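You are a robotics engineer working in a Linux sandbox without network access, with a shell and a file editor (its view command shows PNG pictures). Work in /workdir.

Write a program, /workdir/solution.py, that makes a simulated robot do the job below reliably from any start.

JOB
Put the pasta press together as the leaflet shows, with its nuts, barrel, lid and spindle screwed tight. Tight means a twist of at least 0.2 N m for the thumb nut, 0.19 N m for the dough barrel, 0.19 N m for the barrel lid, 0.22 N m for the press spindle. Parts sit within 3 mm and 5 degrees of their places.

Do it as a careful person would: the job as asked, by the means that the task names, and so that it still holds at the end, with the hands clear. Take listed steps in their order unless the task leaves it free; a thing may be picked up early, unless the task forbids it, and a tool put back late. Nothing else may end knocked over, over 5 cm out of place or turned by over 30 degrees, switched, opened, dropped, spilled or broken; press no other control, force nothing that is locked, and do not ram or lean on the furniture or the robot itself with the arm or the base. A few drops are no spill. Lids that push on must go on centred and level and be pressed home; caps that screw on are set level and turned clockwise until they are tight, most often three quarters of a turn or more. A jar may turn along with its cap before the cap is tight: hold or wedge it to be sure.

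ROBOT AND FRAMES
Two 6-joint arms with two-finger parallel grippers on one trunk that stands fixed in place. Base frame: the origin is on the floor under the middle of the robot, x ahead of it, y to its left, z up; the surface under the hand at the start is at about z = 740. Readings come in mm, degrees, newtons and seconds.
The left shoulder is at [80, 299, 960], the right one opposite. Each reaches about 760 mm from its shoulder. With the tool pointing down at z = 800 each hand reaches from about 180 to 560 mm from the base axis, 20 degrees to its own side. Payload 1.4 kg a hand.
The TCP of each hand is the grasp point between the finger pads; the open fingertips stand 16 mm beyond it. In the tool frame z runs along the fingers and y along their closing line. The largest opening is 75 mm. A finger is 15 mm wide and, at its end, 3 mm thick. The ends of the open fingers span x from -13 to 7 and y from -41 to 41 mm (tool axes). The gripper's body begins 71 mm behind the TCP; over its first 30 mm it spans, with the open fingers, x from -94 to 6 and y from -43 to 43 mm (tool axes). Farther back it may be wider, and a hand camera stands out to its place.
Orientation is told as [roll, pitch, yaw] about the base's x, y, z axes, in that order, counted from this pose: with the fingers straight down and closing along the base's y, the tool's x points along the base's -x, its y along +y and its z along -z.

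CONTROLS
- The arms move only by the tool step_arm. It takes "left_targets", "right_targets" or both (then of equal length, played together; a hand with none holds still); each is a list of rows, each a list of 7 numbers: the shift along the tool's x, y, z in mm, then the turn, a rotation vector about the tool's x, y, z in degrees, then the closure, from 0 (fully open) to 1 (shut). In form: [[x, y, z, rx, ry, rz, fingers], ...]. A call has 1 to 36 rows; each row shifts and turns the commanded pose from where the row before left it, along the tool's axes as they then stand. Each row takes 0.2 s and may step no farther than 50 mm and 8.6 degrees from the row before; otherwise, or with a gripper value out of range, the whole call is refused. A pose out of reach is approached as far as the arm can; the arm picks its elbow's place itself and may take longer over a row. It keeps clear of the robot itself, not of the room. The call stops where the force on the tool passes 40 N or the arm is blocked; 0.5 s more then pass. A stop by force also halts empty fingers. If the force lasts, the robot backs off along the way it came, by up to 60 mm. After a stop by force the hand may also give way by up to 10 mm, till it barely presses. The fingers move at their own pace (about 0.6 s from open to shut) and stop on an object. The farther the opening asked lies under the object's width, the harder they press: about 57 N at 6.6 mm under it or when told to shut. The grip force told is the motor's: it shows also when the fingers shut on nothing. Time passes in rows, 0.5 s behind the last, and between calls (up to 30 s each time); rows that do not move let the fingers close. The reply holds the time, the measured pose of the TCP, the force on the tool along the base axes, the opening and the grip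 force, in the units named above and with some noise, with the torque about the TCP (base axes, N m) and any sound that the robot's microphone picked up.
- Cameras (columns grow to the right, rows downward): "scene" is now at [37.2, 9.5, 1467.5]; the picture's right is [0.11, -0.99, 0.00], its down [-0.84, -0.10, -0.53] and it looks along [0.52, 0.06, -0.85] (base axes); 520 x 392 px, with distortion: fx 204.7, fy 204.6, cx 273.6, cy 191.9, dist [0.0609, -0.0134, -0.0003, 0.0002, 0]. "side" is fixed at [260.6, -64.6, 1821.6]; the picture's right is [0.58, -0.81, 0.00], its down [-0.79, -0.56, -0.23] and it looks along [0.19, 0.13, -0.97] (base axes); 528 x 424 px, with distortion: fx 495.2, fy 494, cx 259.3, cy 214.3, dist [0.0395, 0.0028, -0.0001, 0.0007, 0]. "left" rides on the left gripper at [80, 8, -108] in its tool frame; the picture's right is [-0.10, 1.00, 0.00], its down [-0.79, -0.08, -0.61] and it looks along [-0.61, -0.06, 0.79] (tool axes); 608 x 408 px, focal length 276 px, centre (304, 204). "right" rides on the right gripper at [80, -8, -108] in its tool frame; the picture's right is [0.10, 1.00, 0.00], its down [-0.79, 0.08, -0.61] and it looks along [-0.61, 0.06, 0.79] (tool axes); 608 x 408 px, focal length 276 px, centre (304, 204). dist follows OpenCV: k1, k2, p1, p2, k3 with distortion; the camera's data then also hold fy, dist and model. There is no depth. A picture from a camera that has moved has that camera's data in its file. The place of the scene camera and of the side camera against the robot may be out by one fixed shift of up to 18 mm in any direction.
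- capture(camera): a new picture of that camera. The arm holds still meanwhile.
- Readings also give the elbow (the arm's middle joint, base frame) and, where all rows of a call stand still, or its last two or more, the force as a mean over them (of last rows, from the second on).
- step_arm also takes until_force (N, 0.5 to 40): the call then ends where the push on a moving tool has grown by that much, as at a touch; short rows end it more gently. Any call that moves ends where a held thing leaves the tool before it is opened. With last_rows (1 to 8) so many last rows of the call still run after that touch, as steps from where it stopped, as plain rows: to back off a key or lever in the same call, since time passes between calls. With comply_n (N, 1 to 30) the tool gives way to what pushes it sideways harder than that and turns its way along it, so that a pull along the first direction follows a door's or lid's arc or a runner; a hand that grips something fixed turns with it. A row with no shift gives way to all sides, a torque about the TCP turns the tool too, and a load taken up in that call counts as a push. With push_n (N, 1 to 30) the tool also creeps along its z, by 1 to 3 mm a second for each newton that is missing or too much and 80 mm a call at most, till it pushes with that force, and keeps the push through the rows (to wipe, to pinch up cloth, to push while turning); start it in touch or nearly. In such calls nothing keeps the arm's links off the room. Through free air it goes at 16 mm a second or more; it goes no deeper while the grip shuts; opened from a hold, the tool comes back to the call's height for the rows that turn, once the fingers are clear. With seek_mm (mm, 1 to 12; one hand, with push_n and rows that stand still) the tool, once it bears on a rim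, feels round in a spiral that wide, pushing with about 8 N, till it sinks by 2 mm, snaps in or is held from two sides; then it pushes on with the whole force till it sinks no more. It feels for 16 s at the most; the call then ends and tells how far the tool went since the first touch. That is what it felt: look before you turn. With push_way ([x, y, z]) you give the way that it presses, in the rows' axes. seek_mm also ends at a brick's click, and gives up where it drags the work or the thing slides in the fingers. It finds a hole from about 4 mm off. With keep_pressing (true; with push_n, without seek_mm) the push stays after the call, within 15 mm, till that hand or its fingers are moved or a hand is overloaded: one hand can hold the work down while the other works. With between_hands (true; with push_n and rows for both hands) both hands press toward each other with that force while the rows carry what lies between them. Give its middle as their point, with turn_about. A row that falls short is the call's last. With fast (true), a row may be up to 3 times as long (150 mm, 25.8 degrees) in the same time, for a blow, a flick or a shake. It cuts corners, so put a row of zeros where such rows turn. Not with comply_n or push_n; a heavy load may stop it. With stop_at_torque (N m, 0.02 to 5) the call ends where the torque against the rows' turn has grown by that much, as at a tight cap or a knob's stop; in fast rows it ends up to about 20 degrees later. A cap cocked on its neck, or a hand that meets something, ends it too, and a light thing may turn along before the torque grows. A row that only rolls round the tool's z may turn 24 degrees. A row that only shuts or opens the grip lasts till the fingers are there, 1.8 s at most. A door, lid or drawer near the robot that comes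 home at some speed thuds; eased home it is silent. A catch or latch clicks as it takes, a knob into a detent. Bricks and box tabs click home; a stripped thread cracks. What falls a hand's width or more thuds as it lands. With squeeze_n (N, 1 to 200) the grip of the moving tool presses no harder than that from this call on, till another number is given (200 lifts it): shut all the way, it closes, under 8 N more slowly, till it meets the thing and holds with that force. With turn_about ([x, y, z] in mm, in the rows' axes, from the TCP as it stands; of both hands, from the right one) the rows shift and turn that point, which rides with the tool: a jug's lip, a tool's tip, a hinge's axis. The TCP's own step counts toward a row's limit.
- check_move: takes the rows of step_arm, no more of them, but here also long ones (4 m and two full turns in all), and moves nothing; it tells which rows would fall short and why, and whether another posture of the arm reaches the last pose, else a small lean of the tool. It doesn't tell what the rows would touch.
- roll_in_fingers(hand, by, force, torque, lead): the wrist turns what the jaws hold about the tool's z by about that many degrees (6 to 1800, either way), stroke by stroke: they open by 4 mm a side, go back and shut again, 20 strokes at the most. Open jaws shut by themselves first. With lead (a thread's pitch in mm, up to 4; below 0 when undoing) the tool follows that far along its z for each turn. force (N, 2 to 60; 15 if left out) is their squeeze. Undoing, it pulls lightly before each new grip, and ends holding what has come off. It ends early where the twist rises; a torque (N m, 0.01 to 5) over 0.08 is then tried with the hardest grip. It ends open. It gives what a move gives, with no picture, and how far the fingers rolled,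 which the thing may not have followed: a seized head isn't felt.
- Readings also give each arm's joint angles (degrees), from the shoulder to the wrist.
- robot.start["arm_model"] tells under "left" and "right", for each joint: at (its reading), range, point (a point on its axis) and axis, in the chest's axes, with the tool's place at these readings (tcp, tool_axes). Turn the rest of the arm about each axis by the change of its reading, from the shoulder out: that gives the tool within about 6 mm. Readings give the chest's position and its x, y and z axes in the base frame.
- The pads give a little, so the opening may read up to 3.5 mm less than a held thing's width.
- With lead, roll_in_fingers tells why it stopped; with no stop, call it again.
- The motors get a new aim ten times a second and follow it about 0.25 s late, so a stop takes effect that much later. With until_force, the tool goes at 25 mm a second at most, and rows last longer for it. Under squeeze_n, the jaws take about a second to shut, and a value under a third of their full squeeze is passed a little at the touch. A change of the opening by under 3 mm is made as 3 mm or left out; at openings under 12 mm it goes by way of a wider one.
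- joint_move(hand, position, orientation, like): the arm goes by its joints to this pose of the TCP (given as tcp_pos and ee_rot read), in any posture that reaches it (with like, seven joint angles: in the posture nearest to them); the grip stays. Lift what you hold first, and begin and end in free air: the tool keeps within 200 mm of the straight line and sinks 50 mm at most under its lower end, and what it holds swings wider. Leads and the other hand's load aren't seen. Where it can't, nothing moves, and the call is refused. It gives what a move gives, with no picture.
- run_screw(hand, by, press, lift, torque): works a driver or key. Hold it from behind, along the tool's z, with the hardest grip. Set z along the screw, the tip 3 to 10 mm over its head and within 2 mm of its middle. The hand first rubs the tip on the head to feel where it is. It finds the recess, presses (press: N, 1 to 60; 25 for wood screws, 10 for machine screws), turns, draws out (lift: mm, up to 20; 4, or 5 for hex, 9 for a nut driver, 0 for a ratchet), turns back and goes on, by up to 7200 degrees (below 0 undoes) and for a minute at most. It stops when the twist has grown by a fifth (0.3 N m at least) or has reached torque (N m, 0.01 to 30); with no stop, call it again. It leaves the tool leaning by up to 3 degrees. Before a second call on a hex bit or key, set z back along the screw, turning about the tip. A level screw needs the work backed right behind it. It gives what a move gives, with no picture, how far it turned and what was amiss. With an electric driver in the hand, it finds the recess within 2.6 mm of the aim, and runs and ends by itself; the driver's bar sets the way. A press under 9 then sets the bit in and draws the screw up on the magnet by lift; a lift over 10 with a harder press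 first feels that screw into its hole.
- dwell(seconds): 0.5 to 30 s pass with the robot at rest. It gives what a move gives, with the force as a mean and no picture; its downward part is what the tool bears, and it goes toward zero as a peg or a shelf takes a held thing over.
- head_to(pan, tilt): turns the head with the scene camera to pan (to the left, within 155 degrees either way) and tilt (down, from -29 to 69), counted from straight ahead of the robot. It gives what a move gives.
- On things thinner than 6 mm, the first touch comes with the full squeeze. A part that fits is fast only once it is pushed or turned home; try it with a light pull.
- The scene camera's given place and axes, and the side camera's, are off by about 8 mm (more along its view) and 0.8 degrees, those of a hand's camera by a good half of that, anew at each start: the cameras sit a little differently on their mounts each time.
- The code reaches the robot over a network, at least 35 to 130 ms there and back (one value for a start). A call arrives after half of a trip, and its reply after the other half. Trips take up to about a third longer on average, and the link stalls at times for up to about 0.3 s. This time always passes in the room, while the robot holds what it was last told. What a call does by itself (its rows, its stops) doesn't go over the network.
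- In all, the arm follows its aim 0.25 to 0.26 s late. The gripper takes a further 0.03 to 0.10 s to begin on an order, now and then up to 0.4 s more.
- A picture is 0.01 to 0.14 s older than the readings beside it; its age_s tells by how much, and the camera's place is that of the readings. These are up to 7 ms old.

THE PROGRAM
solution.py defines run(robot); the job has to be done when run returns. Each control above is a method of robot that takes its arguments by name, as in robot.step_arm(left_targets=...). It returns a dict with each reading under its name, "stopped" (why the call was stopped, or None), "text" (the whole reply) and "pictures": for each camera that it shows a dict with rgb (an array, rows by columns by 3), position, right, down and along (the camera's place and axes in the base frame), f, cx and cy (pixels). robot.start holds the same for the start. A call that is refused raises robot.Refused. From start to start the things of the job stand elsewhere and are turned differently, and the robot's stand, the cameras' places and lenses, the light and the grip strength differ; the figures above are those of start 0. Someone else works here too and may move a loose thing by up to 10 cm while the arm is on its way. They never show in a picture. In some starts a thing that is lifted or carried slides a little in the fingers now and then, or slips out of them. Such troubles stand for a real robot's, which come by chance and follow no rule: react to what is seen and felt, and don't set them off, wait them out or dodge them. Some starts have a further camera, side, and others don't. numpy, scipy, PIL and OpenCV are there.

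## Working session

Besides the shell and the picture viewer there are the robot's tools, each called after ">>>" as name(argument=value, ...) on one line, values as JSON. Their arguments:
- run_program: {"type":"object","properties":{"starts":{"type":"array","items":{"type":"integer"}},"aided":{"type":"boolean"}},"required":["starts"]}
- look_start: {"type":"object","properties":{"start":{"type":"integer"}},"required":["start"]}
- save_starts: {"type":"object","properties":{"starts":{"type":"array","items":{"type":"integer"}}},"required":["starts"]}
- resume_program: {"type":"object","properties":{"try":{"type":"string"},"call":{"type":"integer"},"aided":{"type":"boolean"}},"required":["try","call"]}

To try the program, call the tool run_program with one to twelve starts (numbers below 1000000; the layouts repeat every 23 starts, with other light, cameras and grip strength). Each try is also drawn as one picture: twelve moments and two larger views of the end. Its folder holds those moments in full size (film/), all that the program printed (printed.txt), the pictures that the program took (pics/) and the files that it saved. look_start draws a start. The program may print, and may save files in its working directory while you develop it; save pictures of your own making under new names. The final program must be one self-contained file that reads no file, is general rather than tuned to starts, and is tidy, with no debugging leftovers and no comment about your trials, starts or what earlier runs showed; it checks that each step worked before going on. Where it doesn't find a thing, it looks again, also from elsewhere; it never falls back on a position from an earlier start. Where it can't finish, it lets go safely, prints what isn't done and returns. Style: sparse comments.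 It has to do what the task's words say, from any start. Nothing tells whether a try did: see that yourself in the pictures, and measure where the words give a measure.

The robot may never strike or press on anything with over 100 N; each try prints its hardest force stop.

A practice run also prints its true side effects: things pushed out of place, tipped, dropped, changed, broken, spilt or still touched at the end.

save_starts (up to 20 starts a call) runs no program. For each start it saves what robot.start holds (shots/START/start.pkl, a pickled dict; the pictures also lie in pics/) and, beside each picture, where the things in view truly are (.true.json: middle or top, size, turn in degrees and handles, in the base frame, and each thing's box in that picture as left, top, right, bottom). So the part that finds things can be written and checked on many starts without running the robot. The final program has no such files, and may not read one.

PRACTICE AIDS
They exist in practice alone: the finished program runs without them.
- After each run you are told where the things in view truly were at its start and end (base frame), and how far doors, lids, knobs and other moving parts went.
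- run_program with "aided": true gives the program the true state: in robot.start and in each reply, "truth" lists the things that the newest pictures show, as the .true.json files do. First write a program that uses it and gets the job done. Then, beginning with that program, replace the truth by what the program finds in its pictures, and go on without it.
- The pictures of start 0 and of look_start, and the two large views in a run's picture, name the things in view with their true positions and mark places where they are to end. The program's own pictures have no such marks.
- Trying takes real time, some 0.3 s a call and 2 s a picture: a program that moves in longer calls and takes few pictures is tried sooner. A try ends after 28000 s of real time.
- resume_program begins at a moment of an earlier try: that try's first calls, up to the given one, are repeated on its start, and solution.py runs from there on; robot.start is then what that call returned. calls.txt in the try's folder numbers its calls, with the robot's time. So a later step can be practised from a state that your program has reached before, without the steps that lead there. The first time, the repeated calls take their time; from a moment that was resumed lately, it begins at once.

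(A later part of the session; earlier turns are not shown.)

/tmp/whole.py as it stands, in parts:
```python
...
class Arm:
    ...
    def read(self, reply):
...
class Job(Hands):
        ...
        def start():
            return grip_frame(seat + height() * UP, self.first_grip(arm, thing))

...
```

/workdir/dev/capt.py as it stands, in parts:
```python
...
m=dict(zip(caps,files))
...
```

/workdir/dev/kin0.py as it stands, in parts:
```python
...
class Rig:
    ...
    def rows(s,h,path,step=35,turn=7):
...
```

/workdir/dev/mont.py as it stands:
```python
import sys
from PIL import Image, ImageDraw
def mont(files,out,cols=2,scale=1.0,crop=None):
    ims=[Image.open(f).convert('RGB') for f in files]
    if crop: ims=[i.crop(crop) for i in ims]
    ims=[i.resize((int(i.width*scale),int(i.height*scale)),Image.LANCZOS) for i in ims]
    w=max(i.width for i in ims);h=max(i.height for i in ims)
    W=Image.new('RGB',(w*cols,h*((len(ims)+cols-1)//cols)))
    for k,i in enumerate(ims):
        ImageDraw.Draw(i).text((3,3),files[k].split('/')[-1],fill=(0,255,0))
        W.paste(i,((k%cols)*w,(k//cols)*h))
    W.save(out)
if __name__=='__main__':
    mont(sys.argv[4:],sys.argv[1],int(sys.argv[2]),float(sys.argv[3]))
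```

View /tmp/ends.png

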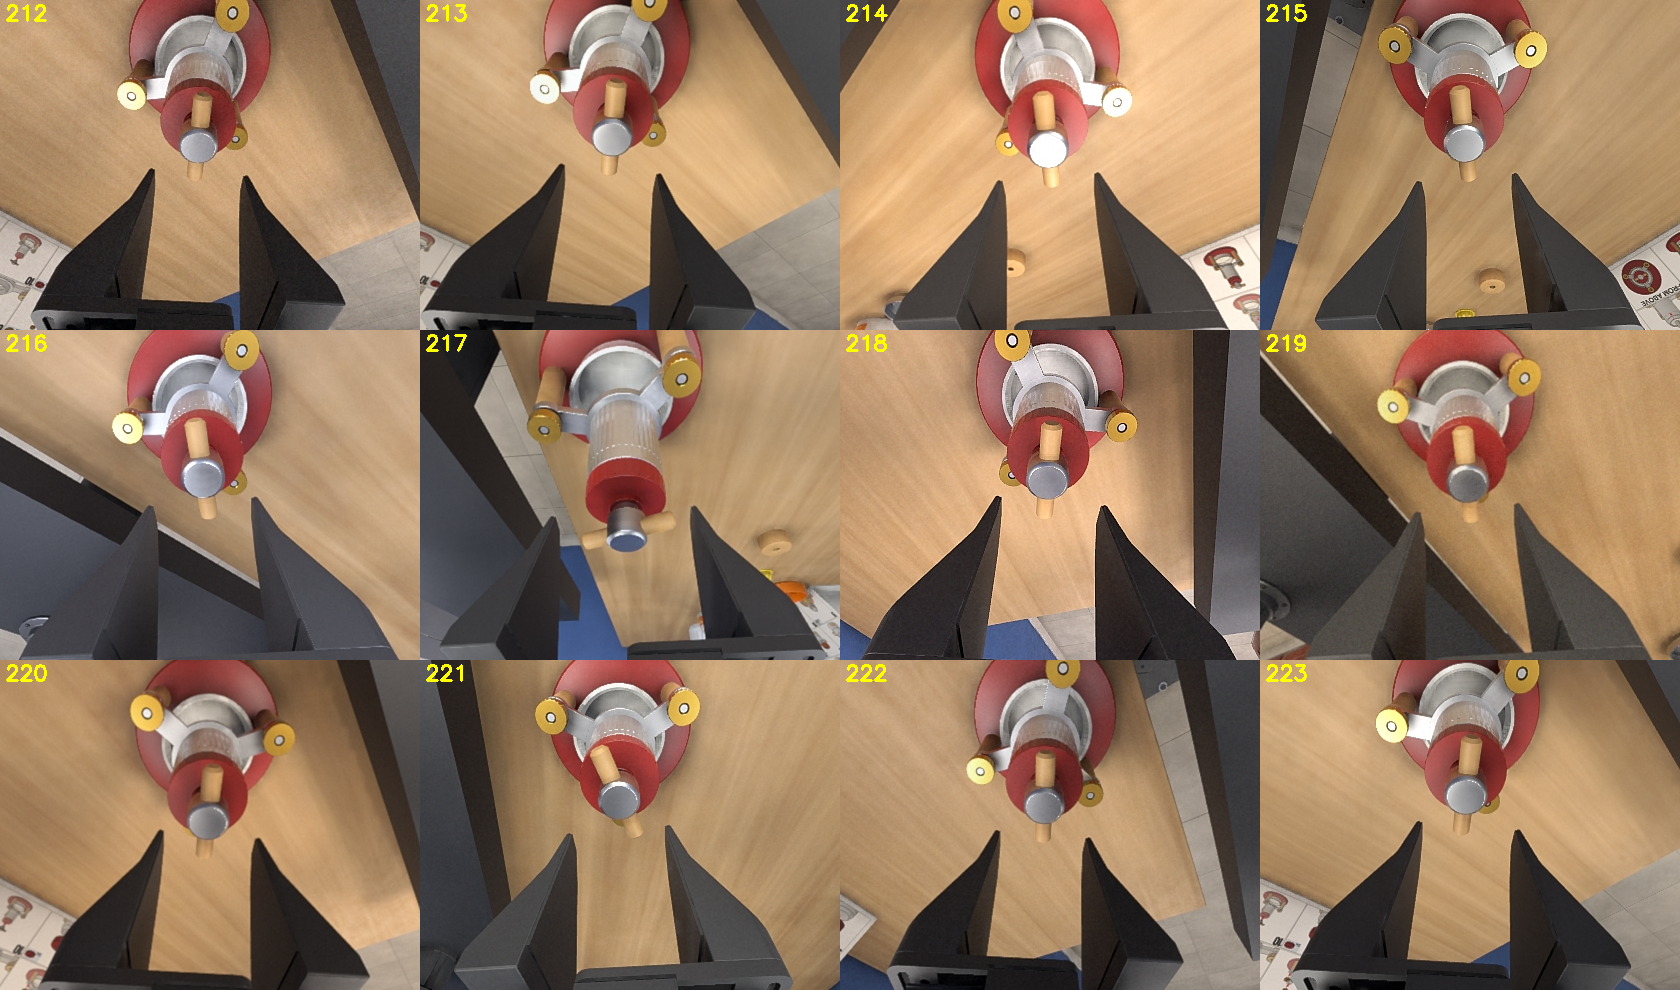

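```bash
cd /workdir/runs; cat ../dev/capt.py; python - <<'E'
import glob,re
for d in sorted(glob.glob('048_start2*')):
    L=[l.split() for l in open(d+'/calls.txt')]
    s=''.join('c' if l[3]=='capture' else 's' if l[3]=='step_arm' else 'j' for l in L)
    out=[(m.start()+1,m.end(),L[m.start()][1]) for m in re.finditer('(?:sc){4,}',s) if m.start()>50]
    print(d,open(d+'/printed.txt').read().strip().split('\n')[0][:60],out)
E
```

```text
"""capt.py run call... : montage of the pictures of these capture calls"""
import glob,sys,re
sys.path.insert(0,'/workdir/dev')
from mont import mont
d='/workdir/runs/'+sys.argv[1]
caps=[int(l.split()[0]) for l in open(d+'/calls.txt') if 'capture' in l]
files=sorted((f for f in glob.glob(d+'/pics/*.png') if '/000_' not in f),key=lambda f:int(f.split('/')[-1].split('_')[0]))
m=dict(zip(caps,files))
mont([m[int(c)] for c in sys.argv[2:]],'/tmp/a.png',3,.7,(0,0,608,340))
048_start212 Setback: the plate is not where it was [(212, 219, '325.5'), (245, 260, '372.2'), (272, 279, '414.5'), (288, 295, '434.9'), (397, 404, '702.7'), (558, 571, '997.4'), (585, 592, '1039.6')]
048_start213 Setback: the right arm was stopped: stopped in row 4 (right  [(115, 122, '186.8'), (136, 143, '215.8'), (165, 172, '255.0'), (230, 237, '338.0'), (242, 249, '351.8'), (270, 277, '384.3'), (340, 347, '537.1'), (400, 407, '675.8'), (421, 434, '709.9'), (607, 620, '1054.0'), (635, 642, '1098.8')]
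048_start214 Setback: the nut is not where it was [(197, 204, '306.1'), (300, 307, '434.8'), (365, 382, '578.4'), (454, 461, '772.4'), (593, 600, '1035.2'), (656, 663, '1138.1')]
048_start215 The pasta press is put together. [(93, 100, '168.0'), (114, 123, '203.1'), (133, 140, '235.2'), (160, 167, '271.9'), (223, 230, '358.8'), (256, 263, '396.6'), (345, 352, '576.8'), (484, 491, '895.6'), (663, 670, '1180.5')]
048_start216 Setback: the dish is no longer seen on the table [(67, 74, '128.7'), (88, 95, '154.0'), (143, 154, '235.9'), (234, 243, '381.3'), (268, 275, '426.5'), (279, 286, '440.4'), (540, 547, '958.5'), (628, 635, '1096.4'), (708, 715, '1221.7')]
048_start217 The pasta press is put together. [(99, 108, '173.0'), (142, 149, '248.4'), (180, 187, '299.3'), (191, 198, '315.0'), (554, 561, '1030.8'), (584, 599, '1070.2'), (611, 618, '1114.0')]
048_start218 Setback: the piston is no longer seen on the table [(111, 126, '186.4'), (193, 202, '314.2'), (300, 307, '473.1'), (621, 628, '1060.9'), (706, 713, '1198.6')]
048_start219 Setback: the dish is not where it was [(72, 79, '134.7'), (103, 124, '184.7'), (281, 288, '439.1'), (412, 419, '733.1'), (512, 519, '921.9'), (535, 542, '973.7'), (546, 553, '988.4')]
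048_start220 The pasta press is put together. [(89, 96, '157.3'), (179, 186, '287.5'), (225, 232, '347.6'), (546, 553, '961.6'), (581, 588, '1027.7'), (634, 641, '1096.8')]
048_start221 Setback: the plate is not where it was [(164, 171, '283.1'), (177, 184, '302.0'), (278, 293, '447.6'), (319, 326, '509.3'), (543, 550, '1013.4'), (584, 591, '1089.4'), (678, 685, '1234.4')]
048_start222 The pasta press is put together. [(175, 184, '304.9'), (214, 221, '368.7'), (367, 374, '586.0'), (510, 517, '921.0'), (619, 626, '1137.8'), (692, 699, '1268.1')]
048_start223 The pasta press is put together. [(211, 218, '339.4'), (298, 305, '448.6'), (369, 376, '596.7'), (483, 490, '881.1'), (566, 573, '1014.4'), (590, 605, '1044.8'), (616, 623, '1085.7'), (655, 662, '1157.0'), (682, 689, '1192.5')]
```

```bash
cd /workdir/runs; python - <<'E'
import glob,cv2,numpy as np
def pics(run,calls):
    d='048_start%d'%run
    caps=[int(l.split()[0]) for l in open(d+'/calls.txt') if 'capture' in l]
    files=sorted((f for f in glob.glob(d+'/pics/*.png') if '/000_' not in f),key=lambda f:int(f.split('/')[-1].split('_')[0]))
    m=dict(zip(caps,files))
    out=[]
    for c in [c for c in caps if calls[0]<=c<=calls[1]]:
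        im=cv2.resize(cv2.imread(m[c])[:340],None,fx=.5,fy=.5,interpolation=cv2.INTER_AREA)
        cv2.putText(im,'%d:%d'%(run,c),(3,15),0,.5,(0,255,255),1); out.append(im)
    return out
def sheet(rows,name):
    n=max(map(len,rows)); z=np.zeros_like(rows[0][0])
    cv2.imwrite(name,np.vstack([np.hstack(r+[z]*(n-len(r))) for r in rows]))
a=pics(213,(410,445))
sheet([a[i:i+5] for i in range(0,len(a),5)],'/tmp/a.png')
sheet([pics(212,(243,260))[:6],pics(214,(363,382))[:6],pics(216,(138,154))[:6],pics(218,(106,126))[:6],pics(219,(101,124))[:6],pics(221,(276,293))[:6]],'/tmp/b.png')
E
```

```text
(no output)
```

View /tmp/a.png

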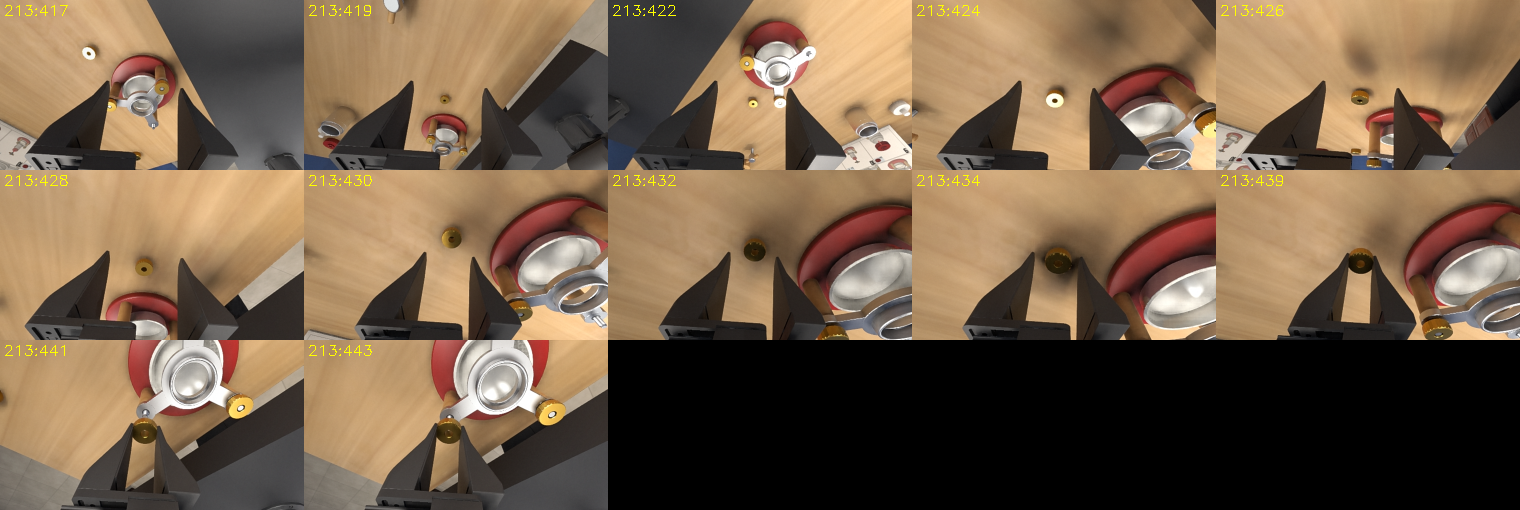

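View /tmp/b.png

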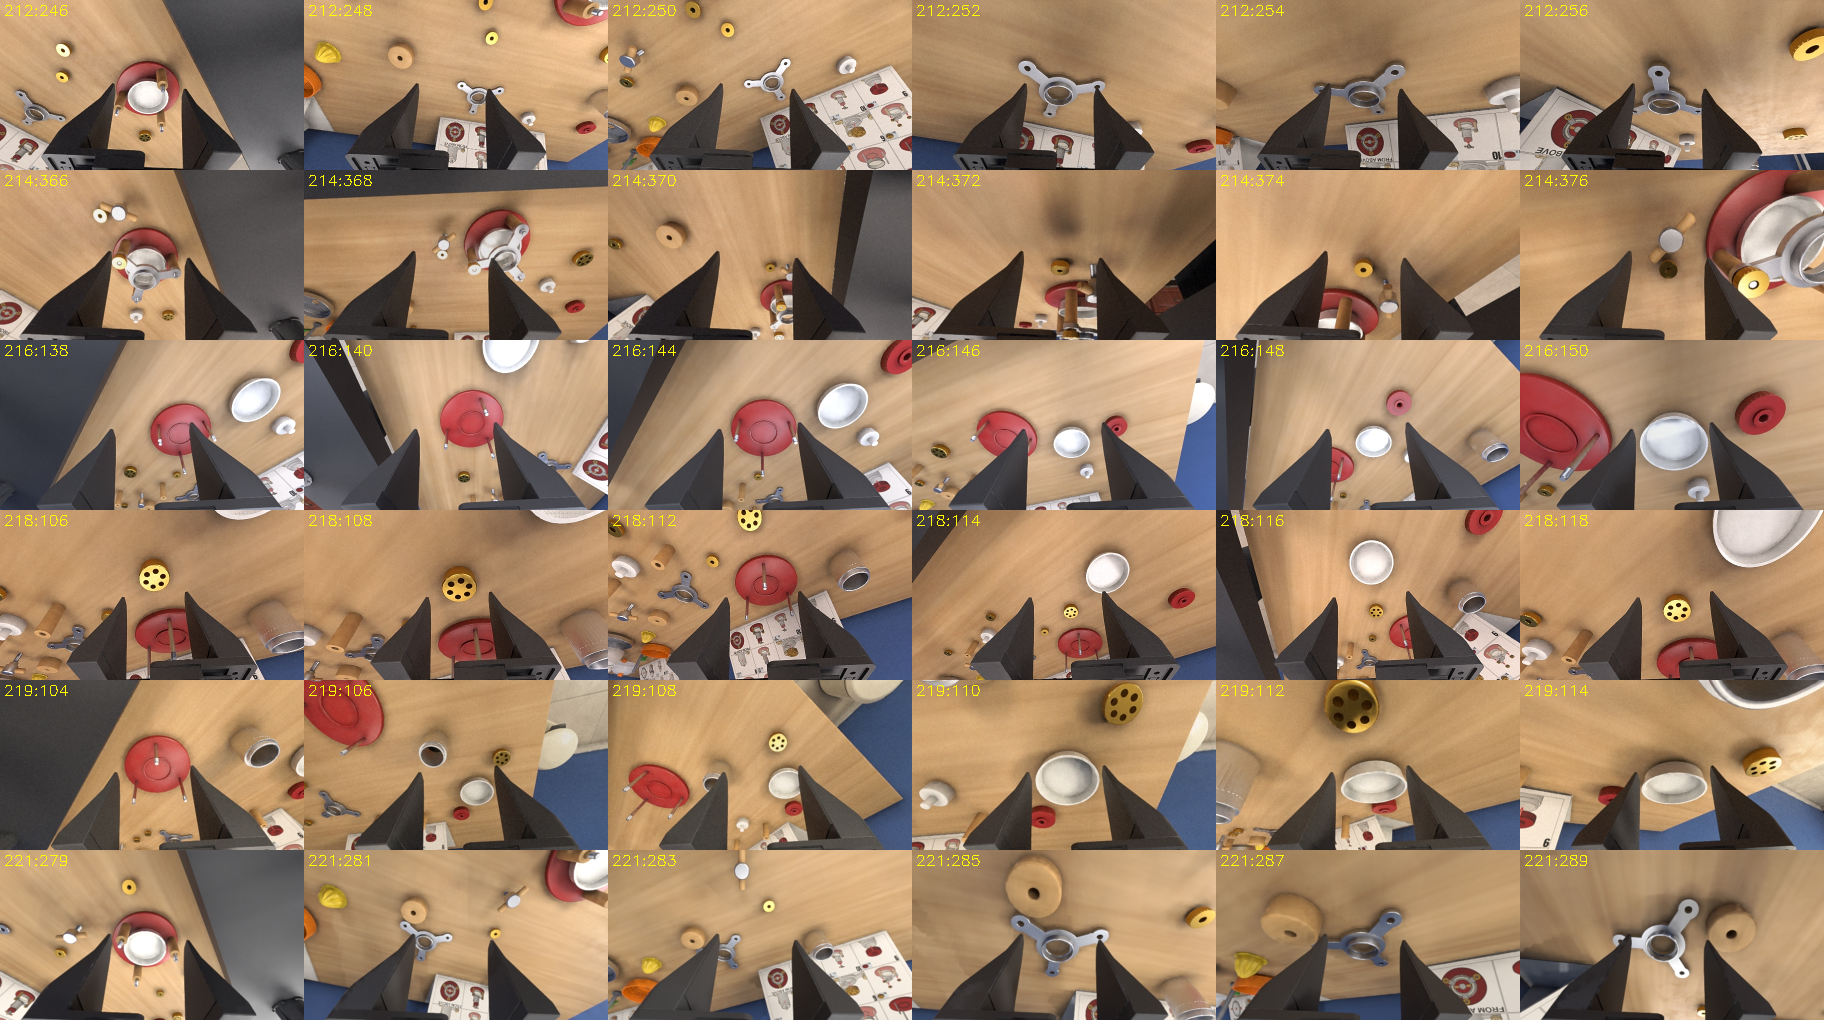

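>>> run_program(starts=[224,225,226,227,228,229,230,231,232,233,234])

```text
start 224: the program ran to its end; ended at 1413 s after 762 calls; force stops 0; side effects: none; picture: runs/049_start224/film.png
truly, at the start (base frame, mm): pasta press base middle [521.0, -38.0, 787.0], turned -88.0 degrees; pasta dish middle [318.0, 274.0, 753.0], turned -79.0 degrees; three-armed plate middle [619.0, -214.0, 749.0], turned -87.0 degrees; wooden leg middle [469.0, -345.0, 770.0], turned 110.0 degrees; wooden leg middle [475.0, -208.0, 770.0], turned 116.0 degrees; wooden leg middle [318.0, -119.0, 770.0], turned 94.0 degrees; pasta die middle [467.0, 165.0, 749.0], turned -10.0 degrees; dough piston middle [368.0, 26.0, 761.0], turned 163.0 degrees; dough barrel middle [657.0, 186.0, 778.0], turned 53.0 degrees; barrel lid middle [497.0, 297.0, 751.0], turned 73.0 degrees; press spindle middle [628.0, -339.0, 767.0], turned 92.0 degrees; thumb nut middle [441.0, 98.0, 747.0], turned 121.0 degrees; thumb nut middle [341.0, -208.0, 747.0], turned -173.0 degrees; thumb nut middle [684.0, -401.0, 747.0], turned -47.0 degrees; small reamer cone middle [565.0, -545.0, 760.0], turned -90.0 degrees; fine juice sieve middle [500.0, -685.0, 753.0], turned -90.0 degrees
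truly, at the end (base frame, mm): pasta press base middle [291.0, -35.0, 787.0], turned -119.0 degrees; pasta dish middle [290.0, -35.0, 767.0], turned -119.0 degrees; three-armed plate middle [291.0, -18.0, 823.0], turned 1.0 degrees; wooden leg middle [234.0, -70.0, 784.0], turned 168.0 degrees; wooden leg middle [349.0, -67.0, 784.0], turned 144.0 degrees; wooden leg middle [289.0, 30.0, 784.0], turned 114.0 degrees; pasta die middle [291.0, -34.0, 831.0], turned -61.0 degrees; dough piston middle [291.0, -35.0, 861.0], turned 166.0 degrees; dough barrel middle [291.0, -35.0, 861.0], turned 68.0 degrees; barrel lid middle [291.0, -35.0, 900.0], turned 112.0 degrees; press spindle middle [291.0, -35.0, 912.0], turned -156.0 degrees; thumb nut middle [234.0, -70.0, 829.0], turned 115.0 degrees; thumb nut middle [349.0, -67.0, 829.0], turned -112.0 degrees; thumb nut middle [290.0, 31.0, 829.0], turned 13.0 degrees; fine juice sieve middle [500.0, -685.0, 753.0], turned -90.0 degrees; small reamer cone middle [565.0, -545.0, 760.0], turned -90.0 degrees
Setback: the base is not where it was
The pasta press is put together.

start 225: the program ran to its end; ended at 1369 s after 713 calls; force stops 0; side effects: none; picture: runs/049_start225/film.png
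truly, at the start (base frame, mm): pasta press base middle [483.0, -43.0, 787.0], turned -92.0 degrees; pasta dish middle [390.0, 150.0, 753.0], turned 73.0 degrees; three-armed plate middle [636.0, -227.0, 749.0], turned -92.0 degrees; wooden leg middle [634.0, -117.0, 770.0], turned 129.0 degrees; wooden leg middle [517.0, -189.0, 770.0], turned 30.0 degrees; wooden leg middle [331.0, -103.0, 770.0], turned 11.0 degrees; pasta die middle [327.0, 266.0, 749.0], turned 151.0 degrees; dough piston middle [665.0, 72.0, 761.0], turned -105.0 degrees; dough barrel middle [511.0, 302.0, 778.0], turned 13.0 degrees; barrel lid middle [634.0, 280.0, 751.0], turned 136.0 degrees; press spindle middle [429.0, -341.0, 767.0], turned -67.0 degrees; thumb nut middle [534.0, 97.0, 747.0], turned -39.0 degrees; thumb nut middle [438.0, -238.0, 747.0], turned 6.0 degrees; thumb nut middle [458.0, -428.0, 747.0], turned -171.0 degrees; spindle holder middle [525.0, -365.0, 755.0], turned -90.0 degrees
truly, at the end (base frame, mm): pasta press base middle [292.0, 26.0, 787.0], turned -31.0 degrees; pasta dish middle [291.0, 25.0, 767.0], turned 111.0 degrees; three-armed plate middle [301.0, 40.0, 823.0], turned -31.0 degrees; wooden leg middle [324.0, -33.0, 784.0], turned 157.0 degrees; wooden leg middle [326.0, 82.0, 784.0], turned 72.0 degrees; wooden leg middle [226.0, 27.0, 784.0], turned 37.0 degrees; pasta die middle [293.0, 26.0, 831.0], turned 109.0 degrees; dough piston middle [293.0, 26.0, 861.0], turned -132.0 degrees; dough barrel middle [293.0, 26.0, 861.0], turned -38.0 degrees; barrel lid middle [293.0, 26.0, 900.0], turned 149.0 degrees; press spindle middle [293.0, 26.0, 912.0], turned 43.0 degrees; thumb nut middle [326.0, 82.0, 829.0], turned -93.0 degrees;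 thumb nut middle [226.0, 27.0, 829.0], turned 125.0 degrees; thumb nut middle [324.0, -32.0, 829.0], turned -64.0 degrees; spindle holder middle [525.0, -365.0, 755.0], turned -90.0 degrees; fine juice sieve middle [500.0, -685.0, 753.0], turned -90.0 degrees
Setback: the plate is no longer seen on the table
Setback: the piston is no longer seen on the table
The pasta press is put together.

start 226: the program ran to its end; ended at 1593 s after 991 calls; force stops 0; side effects: none; picture: runs/049_start226/film.png
truly, at the start (base frame, mm): pasta press base middle [507.0, -34.0, 787.0], turned 84.0 degrees; pasta dish middle [593.0, 144.0, 753.0], turned -93.0 degrees; three-armed plate middle [570.0, -281.0, 749.0], turned -110.0 degrees; wooden leg middle [389.0, -347.0, 770.0], turned -156.0 degrees; wooden leg middle [552.0, -515.0, 770.0], turned -94.0 degrees; wooden leg middle [649.0, 42.0, 770.0], turned -17.0 degrees; pasta die middle [349.0, -94.0, 749.0], turned 7.0 degrees; dough piston middle [310.0, 16.0, 761.0], turned -126.0 degrees; dough barrel middle [487.0, 212.0, 778.0], turned 7.0 degrees; barrel lid middle [433.0, 327.0, 751.0], turned -47.0 degrees; press spindle middle [335.0, -369.0, 767.0], turned 84.0 degrees; thumb nut middle [352.0, -187.0, 747.0], turned 2.0 degrees; thumb nut middle [449.0, -356.0, 747.0], turned -79.0 degrees; thumb nut middle [335.0, -443.0, 747.0], turned 172.0 degrees; spindle holder middle [525.0, -415.0, 755.0], turned -90.0 degrees
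truly, at the end (base frame, mm): pasta press base middle [303.0, -37.0, 787.0], turned 127.0 degrees; pasta dish middle [302.0, -37.0, 767.0], turned -134.0 degrees; three-armed plate middle [318.0, -44.0, 823.0], turned -114.0 degrees; wooden leg middle [250.0, -77.0, 784.0], turned -98.0 degrees; wooden leg middle [295.0, 28.0, 784.0], turned -4.0 degrees; wooden leg middle [364.0, -63.0, 784.0], turned -21.0 degrees; pasta die middle [434.0, -474.0, 749.0], turned -54.0 degrees; dough piston middle [429.0, -255.0, 761.0], turned -171.0 degrees; dough barrel middle [487.0, 212.0, 778.0], turned 7.0 degrees; barrel lid middle [433.0, 327.0, 751.0], turned -47.0 degrees; press spindle middle [335.0, -369.0, 767.0], turned 84.0 degrees; thumb nut middle [412.0, -371.0, 747.0], turned 67.0 degrees; thumb nut middle [364.0, -63.0, 829.0], turned 19.0 degrees; thumb nut middle [337.0, -435.0, 747.0], turned 169.0 degrees; spindle holder middle [525.0, -415.0, 755.0], turned -90.0 degrees; small reamer cone middle [565.0, -595.0, 760.0], turned -90.0 degrees
Setback: the right arm was stopped: stopped in row 4 (right hand): the held thing left the tool; the commanded pose is now the measured one
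Setback: there is no way to stand the nut up
Setback: the fingers do not get to the nut
Setback: the nut is no longer seen on the table
Setback: the right arm was stopped: stopped in row 4 (right hand): the held thing left the tool; the commanded pose is now the measured one
Setback: the fingers do not get to the nut
Setback: the fingers do not get to the nut
Setback: there is no way to stand the nut up
Setback: there is no way to stand the nut up
Stopping: too many setbacks
Not done: nut, nut, die, barrel, piston, lid, spindle

start 227: the program ran to its end; ended at 1333 s after 725 calls; force stops 0; side effects: none; picture: runs/049_start227/film.png
truly, at the start (base frame, mm): pasta press base middle [503.0, -63.0, 787.0], turned -91.0 degrees; pasta dish middle [501.0, 119.0, 753.0], turned -86.0 degrees; three-armed plate middle [625.0, -267.0, 749.0], turned 162.0 degrees; wooden leg middle [392.0, 62.0, 770.0], turned -156.0 degrees; wooden leg middle [453.0, -530.0, 770.0], turned 51.0 degrees; wooden leg middle [626.0, -119.0, 770.0], turned -94.0 degrees; pasta die middle [395.0, 186.0, 749.0], turned 4.0 degrees; dough piston middle [646.0, 65.0, 761.0], turned 86.0 degrees; dough barrel middle [330.0, -98.0, 778.0], turned 42.0 degrees; barrel lid middle [598.0, 286.0, 751.0], turned -100.0 degrees; press spindle middle [480.0, -201.0, 767.0], turned -53.0 degrees; thumb nut middle [322.0, -261.0, 747.0], turned -17.0 degrees; thumb nut middle [393.0, -364.0, 747.0], turned 167.0 degrees; thumb nut middle [591.0, -388.0, 747.0], turned -111.0 degrees; spindle holder middle [525.0, -415.0, 755.0], turned -90.0 degrees; small reamer cone middle [565.0, -595.0, 760.0], turned -90.0 degrees
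truly, at the end (base frame, mm): pasta press base middle [298.0, -30.0, 787.0], turned -132.0 degrees; pasta dish middle [297.0, -29.0, 767.0], turned -132.0 degrees; three-armed plate middle [310.0, -41.0, 823.0], turned -132.0 degrees; wooden leg middle [312.0, 35.0, 784.0], turned -168.0 degrees; wooden leg middle [235.0, -49.0, 784.0], turned 137.0 degrees; wooden leg middle [346.0, -75.0, 784.0], turned -73.0 degrees; pasta die middle [298.0, -30.0, 831.0], turned -33.0 degrees; dough piston middle [298.0, -29.0, 861.0], turned 53.0 degrees; dough barrel middle [298.0, -30.0, 861.0], turned 111.0 degrees; barrel lid middle [298.0, -30.0, 900.0], turned -86.0 degrees; press spindle middle [298.0, -30.0, 912.0], turned 43.0 degrees; thumb nut middle [235.0, -49.0, 829.0], turned 70.0 degrees; thumb nut middle [346.0, -74.0, 829.0], turned -103.0 degrees; thumb nut middle [312.0, 35.0, 829.0], turned 12.0 degrees; spindle holder middle [525.0, -415.0, 755.0], turned -90.0 degrees; small reamer cone middle [565.0, -595.0, 760.0], turned -90.0 degrees
Setback: the nut is not where it was
The pasta press is put together.

start 228: the program ran to its end; ended at 1455 s after 799 calls; force stops 0; side effects: none; picture: runs/049_start228/film.png
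truly, at the start (base frame, mm): pasta press base middle [678.0, -1.0, 787.0], turned 91.0 degrees; pasta dish middle [363.0, -96.0, 753.0], turned 61.0 degrees; three-armed plate middle [645.0, -237.0, 749.0], turned 172.0 degrees; wooden leg middle [502.0, -291.0, 770.0], turned -52.0 degrees; wooden leg middle [541.0, 94.0, 770.0], turned 172.0 degrees; wooden leg middle [493.0, -410.0, 770.0], turned 35.0 degrees; pasta die middle [481.0, 124.0, 749.0], turned -117.0 degrees; dough piston middle [471.0, -29.0, 761.0], turned 176.0 degrees; dough barrel middle [405.0, 214.0, 778.0], turned 0.0 degrees; barrel lid middle [688.0, 242.0, 751.0], turned 26.0 degrees; press spindle middle [515.0, -174.0, 767.0], turned 173.0 degrees; thumb nut middle [614.0, 127.0, 747.0], turned -89.0 degrees; thumb nut middle [524.0, -225.0, 747.0], turned -57.0 degrees; thumb nut middle [709.0, -418.0, 747.0], turned 146.0 degrees; spindle holder middle [575.0, -365.0, 755.0], turned -90.0 degrees; small reamer cone middle [615.0, -545.0, 760.0], turned -90.0 degrees
truly, at the end (base frame, mm): pasta press base middle [303.0, -40.0, 787.0], turned 114.0 degrees; pasta dish middle [302.0, -41.0, 767.0], turned 88.0 degrees; three-armed plate middle [317.0, -50.0, 823.0], turned -127.0 degrees; wooden leg middle [310.0, 25.0, 784.0], turned 0.0 degrees; wooden leg middle [355.0, -79.0, 784.0], turned 142.0 degrees; wooden leg middle [242.0, -66.0, 784.0], turned 103.0 degrees; pasta die middle [303.0, -39.0, 831.0], turned -150.0 degrees; dough piston middle [303.0, -39.0, 861.0], turned -171.0 degrees; dough barrel middle [303.0, -40.0, 861.0], turned 26.0 degrees; barrel lid middle [303.0, -40.0, 900.0], turned 32.0 degrees; press spindle middle [303.0, -40.0, 912.0], turned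 -142.0 degrees; thumb nut middle [242.0, -66.0, 829.0], turned -108.0 degrees; thumb nut middle [356.0, -79.0, 829.0], turned 71.0 degrees; thumb nut middle [310.0, 26.0, 829.0], turned -160.0 degrees; spindle holder middle [575.0, -365.0, 755.0], turned -90.0 degrees; fine juice sieve middle [550.0, -685.0, 753.0], turned -90.0 degrees
The pasta press is put together.

start 229: the program ran to its end; ended at 1390 s after 745 calls; force stops 0; side effects: none; picture: runs/049_start229/film.png
truly, at the start (base frame, mm): pasta press base middle [539.0, -76.0, 787.0], turned -92.0 degrees; pasta dish middle [316.0, -33.0, 753.0], turned -101.0 degrees; three-armed plate middle [637.0, -274.0, 749.0], turned -87.0 degrees; wooden leg middle [441.0, -238.0, 770.0], turned -36.0 degrees; wooden leg middle [668.0, -134.0, 770.0], turned -50.0 degrees; wooden leg middle [425.0, -287.0, 770.0], turned -123.0 degrees; pasta die middle [466.0, 201.0, 749.0], turned 49.0 degrees; dough piston middle [651.0, 231.0, 761.0], turned 140.0 degrees; dough barrel middle [605.0, 74.0, 778.0], turned -165.0 degrees; barrel lid middle [433.0, 80.0, 751.0], turned -4.0 degrees; press spindle middle [444.0, -363.0, 767.0], turned 134.0 degrees; thumb nut middle [679.0, 27.0, 747.0], turned 6.0 degrees; thumb nut middle [373.0, -198.0, 747.0], turned 27.0 degrees; thumb nut middle [292.0, -424.0, 747.0], turned 92.0 degrees; spindle holder middle [525.0, -415.0, 755.0], turned -90.0 degrees
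truly, at the end (base frame, mm): pasta press base middle [302.0, -30.0, 787.0], turned -139.0 degrees; pasta dish middle [301.0, -30.0, 767.0], turned -132.0 degrees; three-armed plate middle [307.0, -14.0, 823.0], turned -19.0 degrees; wooden leg middle [345.0, -80.0, 784.0], turned -20.0 degrees; wooden leg middle [237.0, -43.0, 784.0], turned 22.0 degrees; wooden leg middle [323.0, 32.0, 784.0], turned -73.0 degrees; pasta die middle [301.0, -29.0, 831.0], turned 8.0 degrees; dough piston middle [302.0, -30.0, 861.0], turned 93.0 degrees; dough barrel middle [301.0, -30.0, 861.0], turned -80.0 degrees; barrel lid middle [301.0, -30.0, 900.0], turned 44.0 degrees; press spindle middle [301.0, -30.0, 912.0], turned -134.0 degrees; thumb nut middle [237.0, -43.0, 829.0], turned -5.0 degrees; thumb nut middle [323.0, 32.0, 829.0], turned 103.0 degrees; thumb nut middle [345.0, -80.0, 829.0], turned -157.0 degrees; spindle holder middle [525.0, -415.0, 755.0], turned -90.0 degrees; small reamer cone middle [565.0, -595.0, 760.0], turned -90.0 degrees
Setback: the right arm was stopped: stopped in row 4 (right hand): the held thing left the tool; the commanded pose is now the measured one
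The pasta press is put together.

start 230: the program ran to its end; ended at 1384 s after 772 calls; force stops 0; side effects: none; picture: runs/049_start230/film.png
truly, at the start (base frame, mm): pasta press base middle [519.0, 35.0, 787.0], turned 95.0 degrees; pasta dish middle [489.0, 215.0, 753.0], turned -42.0 degrees; three-armed plate middle [621.0, -182.0, 749.0], turned -90.0 degrees; wooden leg middle [403.0, -51.0, 770.0], turned -82.0 degrees; wooden leg middle [661.0, 99.0, 770.0], turned 109.0 degrees; wooden leg middle [477.0, -94.0, 770.0], turned -2.0 degrees; pasta die middle [377.0, 368.0, 749.0], turned 38.0 degrees; dough piston middle [640.0, 167.0, 761.0], turned -167.0 degrees; dough barrel middle [324.0, 207.0, 778.0], turned -172.0 degrees; barrel lid middle [516.0, 426.0, 751.0], turned -76.0 degrees; press spindle middle [410.0, -117.0, 767.0], turned -87.0 degrees; thumb nut middle [321.0, -63.0, 747.0], turned 126.0 degrees; thumb nut middle [273.0, -3.0, 747.0], turned -128.0 degrees; thumb nut middle [414.0, -239.0, 747.0], turned -38.0 degrees; spindle holder middle [525.0, -315.0, 755.0], turned -90.0 degrees; small reamer cone middle [565.0, -495.0, 760.0], turned -90.0 degrees
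truly, at the end (base frame, mm): pasta press base middle [288.0, 29.0, 787.0], turned 71.0 degrees; pasta dish middle [287.0, 29.0, 767.0], turned -114.0 degrees; three-armed plate middle [301.0, 39.0, 823.0], turned -49.0 degrees; wooden leg middle [301.0, -36.0, 784.0], turned -90.0 degrees; wooden leg middle [339.0, 72.0, 784.0], turned 87.0 degrees; wooden leg middle [226.0, 50.0, 784.0], turned 22.0 degrees; pasta die middle [288.0, 29.0, 831.0], turned -23.0 degrees; dough piston middle [289.0, 30.0, 861.0], turned 157.0 degrees; dough barrel middle [288.0, 29.0, 861.0], turned -136.0 degrees; barrel lid middle [288.0, 29.0, 900.0], turned -8.0 degrees; press spindle middle [288.0, 29.0, 912.0], turned -119.0 degrees; thumb nut middle [338.0, 72.0, 829.0], turned -177.0 degrees; thumb nut middle [226.0, 50.0, 829.0], turned -84.0 degrees; thumb nut middle [301.0, -36.0, 829.0], turned 45.0 degrees; fine juice sieve middle [500.0, -635.0, 753.0], turned -90.0 degrees; small reamer cone middle [565.0, -495.0, 760.0], turned -90.0 degrees
Setback: the fingers do not get to the spindle
The pasta press is put together.

start 231: the program ran to its end; ended at 1362 s after 708 calls; force stops 0; side effects: none; picture: runs/049_start231/film.png
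truly, at the start (base frame, mm): pasta press base middle [428.0, -169.0, 787.0], turned 2.0 degrees; pasta dish middle [258.0, -55.0, 753.0], turned -100.0 degrees; three-armed plate middle [618.0, -318.0, 749.0], turned -108.0 degrees; wooden leg middle [484.0, -345.0, 770.0], turned 168.0 degrees; wooden leg middle [419.0, -489.0, 770.0], turned -131.0 degrees; wooden leg middle [628.0, -467.0, 770.0], turned 142.0 degrees; pasta die middle [504.0, 79.0, 749.0], turned 63.0 degrees; dough piston middle [410.0, 151.0, 761.0], turned -11.0 degrees; dough barrel middle [610.0, -57.0, 778.0], turned -4.0 degrees; barrel lid middle [644.0, 109.0, 751.0], turned -143.0 degrees; press spindle middle [631.0, -543.0, 767.0], turned 50.0 degrees; thumb nut middle [324.0, -301.0, 747.0], turned 99.0 degrees; thumb nut middle [432.0, -360.0, 747.0], turned 115.0 degrees; thumb nut middle [452.0, -411.0, 747.0], turned 102.0 degrees; spindle holder middle [525.0, -465.0, 755.0], turned -90.0 degrees
truly, at the end (base frame, mm): pasta press base middle [285.0, -43.0, 787.0], turned 35.0 degrees; pasta dish middle [285.0, -43.0, 767.0], turned -86.0 degrees; three-armed plate middle [302.0, -42.0, 823.0], turned -85.0 degrees; wooden leg middle [351.0, -38.0, 784.0], turned -139.0 degrees; wooden leg middle [257.0, -103.0, 784.0], turned -64.0 degrees; wooden leg middle [247.0, 11.0, 784.0], turned -114.0 degrees; pasta die middle [285.0, -43.0, 831.0], turned 33.0 degrees; dough piston middle [285.0, -42.0, 861.0], turned -44.0 degrees; dough barrel middle [285.0, -43.0, 861.0], turned 91.0 degrees; barrel lid middle [285.0, -43.0, 900.0], turned -110.0 degrees; press spindle middle [285.0, -43.0, 912.0], turned 74.0 degrees; thumb nut middle [248.0, 11.0, 829.0], turned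 -150.0 degrees; thumb nut middle [351.0, -38.0, 829.0], turned -154.0 degrees; thumb nut middle [258.0, -103.0, 829.0], turned -153.0 degrees; spindle holder middle [525.0, -465.0, 755.0], turned -90.0 degrees; small reamer cone middle [565.0, -645.0, 760.0], turned -90.0 degrees
Setback: the leg is no longer seen on the table
Setback: the nut is not where it was
The pasta press is put together.

start 232: the program ran to its end; ended at 1384 s after 773 calls; force stops 0; side effects: none; picture: runs/049_start232/film.png
truly, at the start (base frame, mm): pasta press base middle [528.0, -167.0, 787.0], turned 11.0 degrees; pasta dish middle [308.0, 30.0, 753.0], turned 72.0 degrees; three-armed plate middle [294.0, -202.0, 749.0], turned 95.0 degrees; wooden leg middle [548.0, -369.0, 770.0], turned -125.0 degrees; wooden leg middle [471.0, -338.0, 770.0], turned 147.0 degrees; wooden leg middle [350.0, -333.0, 770.0], turned -47.0 degrees; pasta die middle [386.0, 243.0, 749.0], turned -108.0 degrees; dough piston middle [419.0, 159.0, 761.0], turned 94.0 degrees; dough barrel middle [645.0, 119.0, 778.0], turned -67.0 degrees; barrel lid middle [323.0, 151.0, 751.0], turned 152.0 degrees; press spindle middle [613.0, -572.0, 767.0], turned 149.0 degrees; thumb nut middle [618.0, -321.0, 747.0], turned 115.0 degrees; thumb nut middle [484.0, -408.0, 747.0], turned -177.0 degrees; thumb nut middle [681.0, -299.0, 747.0], turned 46.0 degrees; spindle holder middle [525.0, -465.0, 755.0], turned -90.0 degrees
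truly, at the end (base frame, mm): pasta press base middle [286.0, -40.0, 787.0], turned -82.0 degrees; pasta dish middle [285.0, -40.0, 767.0], turned 81.0 degrees; three-armed plate middle [280.0, -55.0, 823.0], turned 158.0 degrees; wooden leg middle [260.0, -101.0, 784.0], turned -72.0 degrees; wooden leg middle [350.0, -31.0, 784.0], turned -167.0 degrees; wooden leg middle [245.0, 12.0, 784.0], turned 23.0 degrees; pasta die middle [286.0, -39.0, 831.0], turned -143.0 degrees; dough piston middle [286.0, -41.0, 861.0], turned 58.0 degrees; dough barrel middle [286.0, -40.0, 861.0], turned 33.0 degrees; barrel lid middle [286.0, -40.0, 900.0], turned -163.0 degrees; press spindle middle [286.0, -40.0, 912.0], turned -149.0 degrees; thumb nut middle [261.0, -101.0, 829.0], turned -161.0 degrees; thumb nut middle [245.0, 13.0, 829.0], turned -39.0 degrees; thumb nut middle [351.0, -31.0, 829.0], turned 132.0 degrees; spindle holder middle [525.0, -465.0, 755.0], turned -90.0 degrees; small reamer cone middle [565.0, -645.0, 760.0], turned -90.0 degrees
The pasta press is put together.

start 233: the program ran to its end; ended at 1487 s after 796 calls; force stops 0; side effects: none; picture: runs/049_start233/film.png
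truly, at the start (base frame, mm): pasta press base middle [638.0, -174.0, 787.0], turned 175.0 degrees; pasta dish middle [377.0, -145.0, 753.0], turned 109.0 degrees; three-armed plate middle [693.0, -384.0, 749.0], turned -97.0 degrees; wooden leg middle [486.0, -146.0, 770.0], turned 9.0 degrees; wooden leg middle [524.0, -600.0, 770.0], turned 126.0 degrees; wooden leg middle [512.0, -291.0, 770.0], turned 137.0 degrees; pasta die middle [511.0, 127.0, 749.0], turned -72.0 degrees; dough piston middle [534.0, -14.0, 761.0], turned -88.0 degrees; dough barrel middle [445.0, 38.0, 778.0], turned -27.0 degrees; barrel lid middle [598.0, 85.0, 751.0], turned 168.0 degrees; press spindle middle [341.0, -405.0, 767.0], turned 49.0 degrees; thumb nut middle [529.0, -351.0, 747.0], turned -166.0 degrees; thumb nut middle [477.0, -203.0, 747.0], turned 161.0 degrees; thumb nut middle [502.0, -479.0, 747.0], turned 25.0 degrees; spindle holder middle [575.0, -515.0, 755.0], turned -90.0 degrees
truly, at the end (base frame, mm): pasta press base middle [306.0, -41.0, 787.0], turned -144.0 degrees; pasta dish middle [306.0, -40.0, 767.0], turned 70.0 degrees; three-armed plate middle [314.0, -26.0, 823.0], turned -25.0 degrees; wooden leg middle [344.0, -95.0, 784.0], turned 26.0 degrees; wooden leg middle [240.0, -47.0, 784.0], turned -122.0 degrees; wooden leg middle [333.0, 19.0, 784.0], turned -174.0 degrees; pasta die middle [307.0, -41.0, 831.0], turned -109.0 degrees; dough piston middle [307.0, -42.0, 861.0], turned -72.0 degrees; dough barrel middle [307.0, -41.0, 861.0], turned 41.0 degrees; barrel lid middle [307.0, -41.0, 900.0], turned -111.0 degrees; press spindle middle [307.0, -41.0, 912.0], turned 57.0 degrees; thumb nut middle [334.0, 19.0, 829.0], turned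 -114.0 degrees; thumb nut middle [345.0, -94.0, 829.0], turned 169.0 degrees; thumb nut middle [241.0, -47.0, 829.0], turned 88.0 degrees; spindle holder middle [575.0, -515.0, 755.0], turned -90.0 degrees
Setback: the die is not where it was
The pasta press is put together.

start 234: the program ran to its end; ended at 1465 s after 770 calls; force stops 0; side effects: none; picture: runs/049_start234/film.png
truly, at the start (base frame, mm): pasta press base middle [503.0, 20.0, 787.0], turned -101.0 degrees; pasta dish middle [485.0, 428.0, 753.0], turned -136.0 degrees; three-armed plate middle [630.0, -168.0, 749.0], turned -86.0 degrees; wooden leg middle [610.0, -356.0, 770.0], turned -138.0 degrees; wooden leg middle [367.0, 28.0, 770.0], turned -6.0 degrees; wooden leg middle [310.0, -7.0, 770.0], turned -24.0 degrees; pasta die middle [271.0, 56.0, 749.0], turned 101.0 degrees; dough piston middle [409.0, 219.0, 761.0], turned -26.0 degrees; dough barrel middle [676.0, -6.0, 778.0], turned 144.0 degrees; barrel lid middle [592.0, 250.0, 751.0], turned 92.0 degrees; press spindle middle [457.0, -156.0, 767.0], turned 115.0 degrees; thumb nut middle [528.0, -156.0, 747.0], turned -43.0 degrees; thumb nut middle [515.0, -404.0, 747.0], turned 16.0 degrees; thumb nut middle [242.0, -180.0, 747.0], turned 38.0 degrees; spindle holder middle [525.0, -315.0, 755.0], turned -90.0 degrees
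truly, at the end (base frame, mm): pasta press base middle [301.0, 24.0, 787.0], turned -127.0 degrees; pasta dish middle [300.0, 24.0, 767.0], turned 144.0 degrees; three-armed plate middle [303.0, 41.0, 823.0], turned -8.0 degrees; wooden leg middle [240.0, -2.0, 784.0], turned -49.0 degrees; wooden leg middle [308.0, 89.0, 784.0], turned 5.0 degrees; wooden leg middle [353.0, -15.0, 784.0], turned -35.0 degrees; pasta die middle [301.0, 24.0, 831.0], turned 90.0 degrees; dough piston middle [301.0, 24.0, 861.0], turned -64.0 degrees; dough barrel middle [301.0, 24.0, 861.0], turned -164.0 degrees; barrel lid middle [301.0, 24.0, 900.0], turned 116.0 degrees; press spindle middle [301.0, 24.0, 912.0], turned -138.0 degrees; thumb nut middle [240.0, -2.0, 829.0], turned 64.0 degrees; thumb nut middle [353.0, -16.0, 829.0], turned 120.0 degrees; thumb nut middle [309.0, 89.0, 829.0], turned 54.0 degrees; fine juice sieve middle [500.0, -635.0, 753.0], turned -90.0 degrees; small reamer cone middle [565.0, -495.0, 760.0], turned -90.0 degrees
Setback: the die is not where it was
The pasta press is put together.
```

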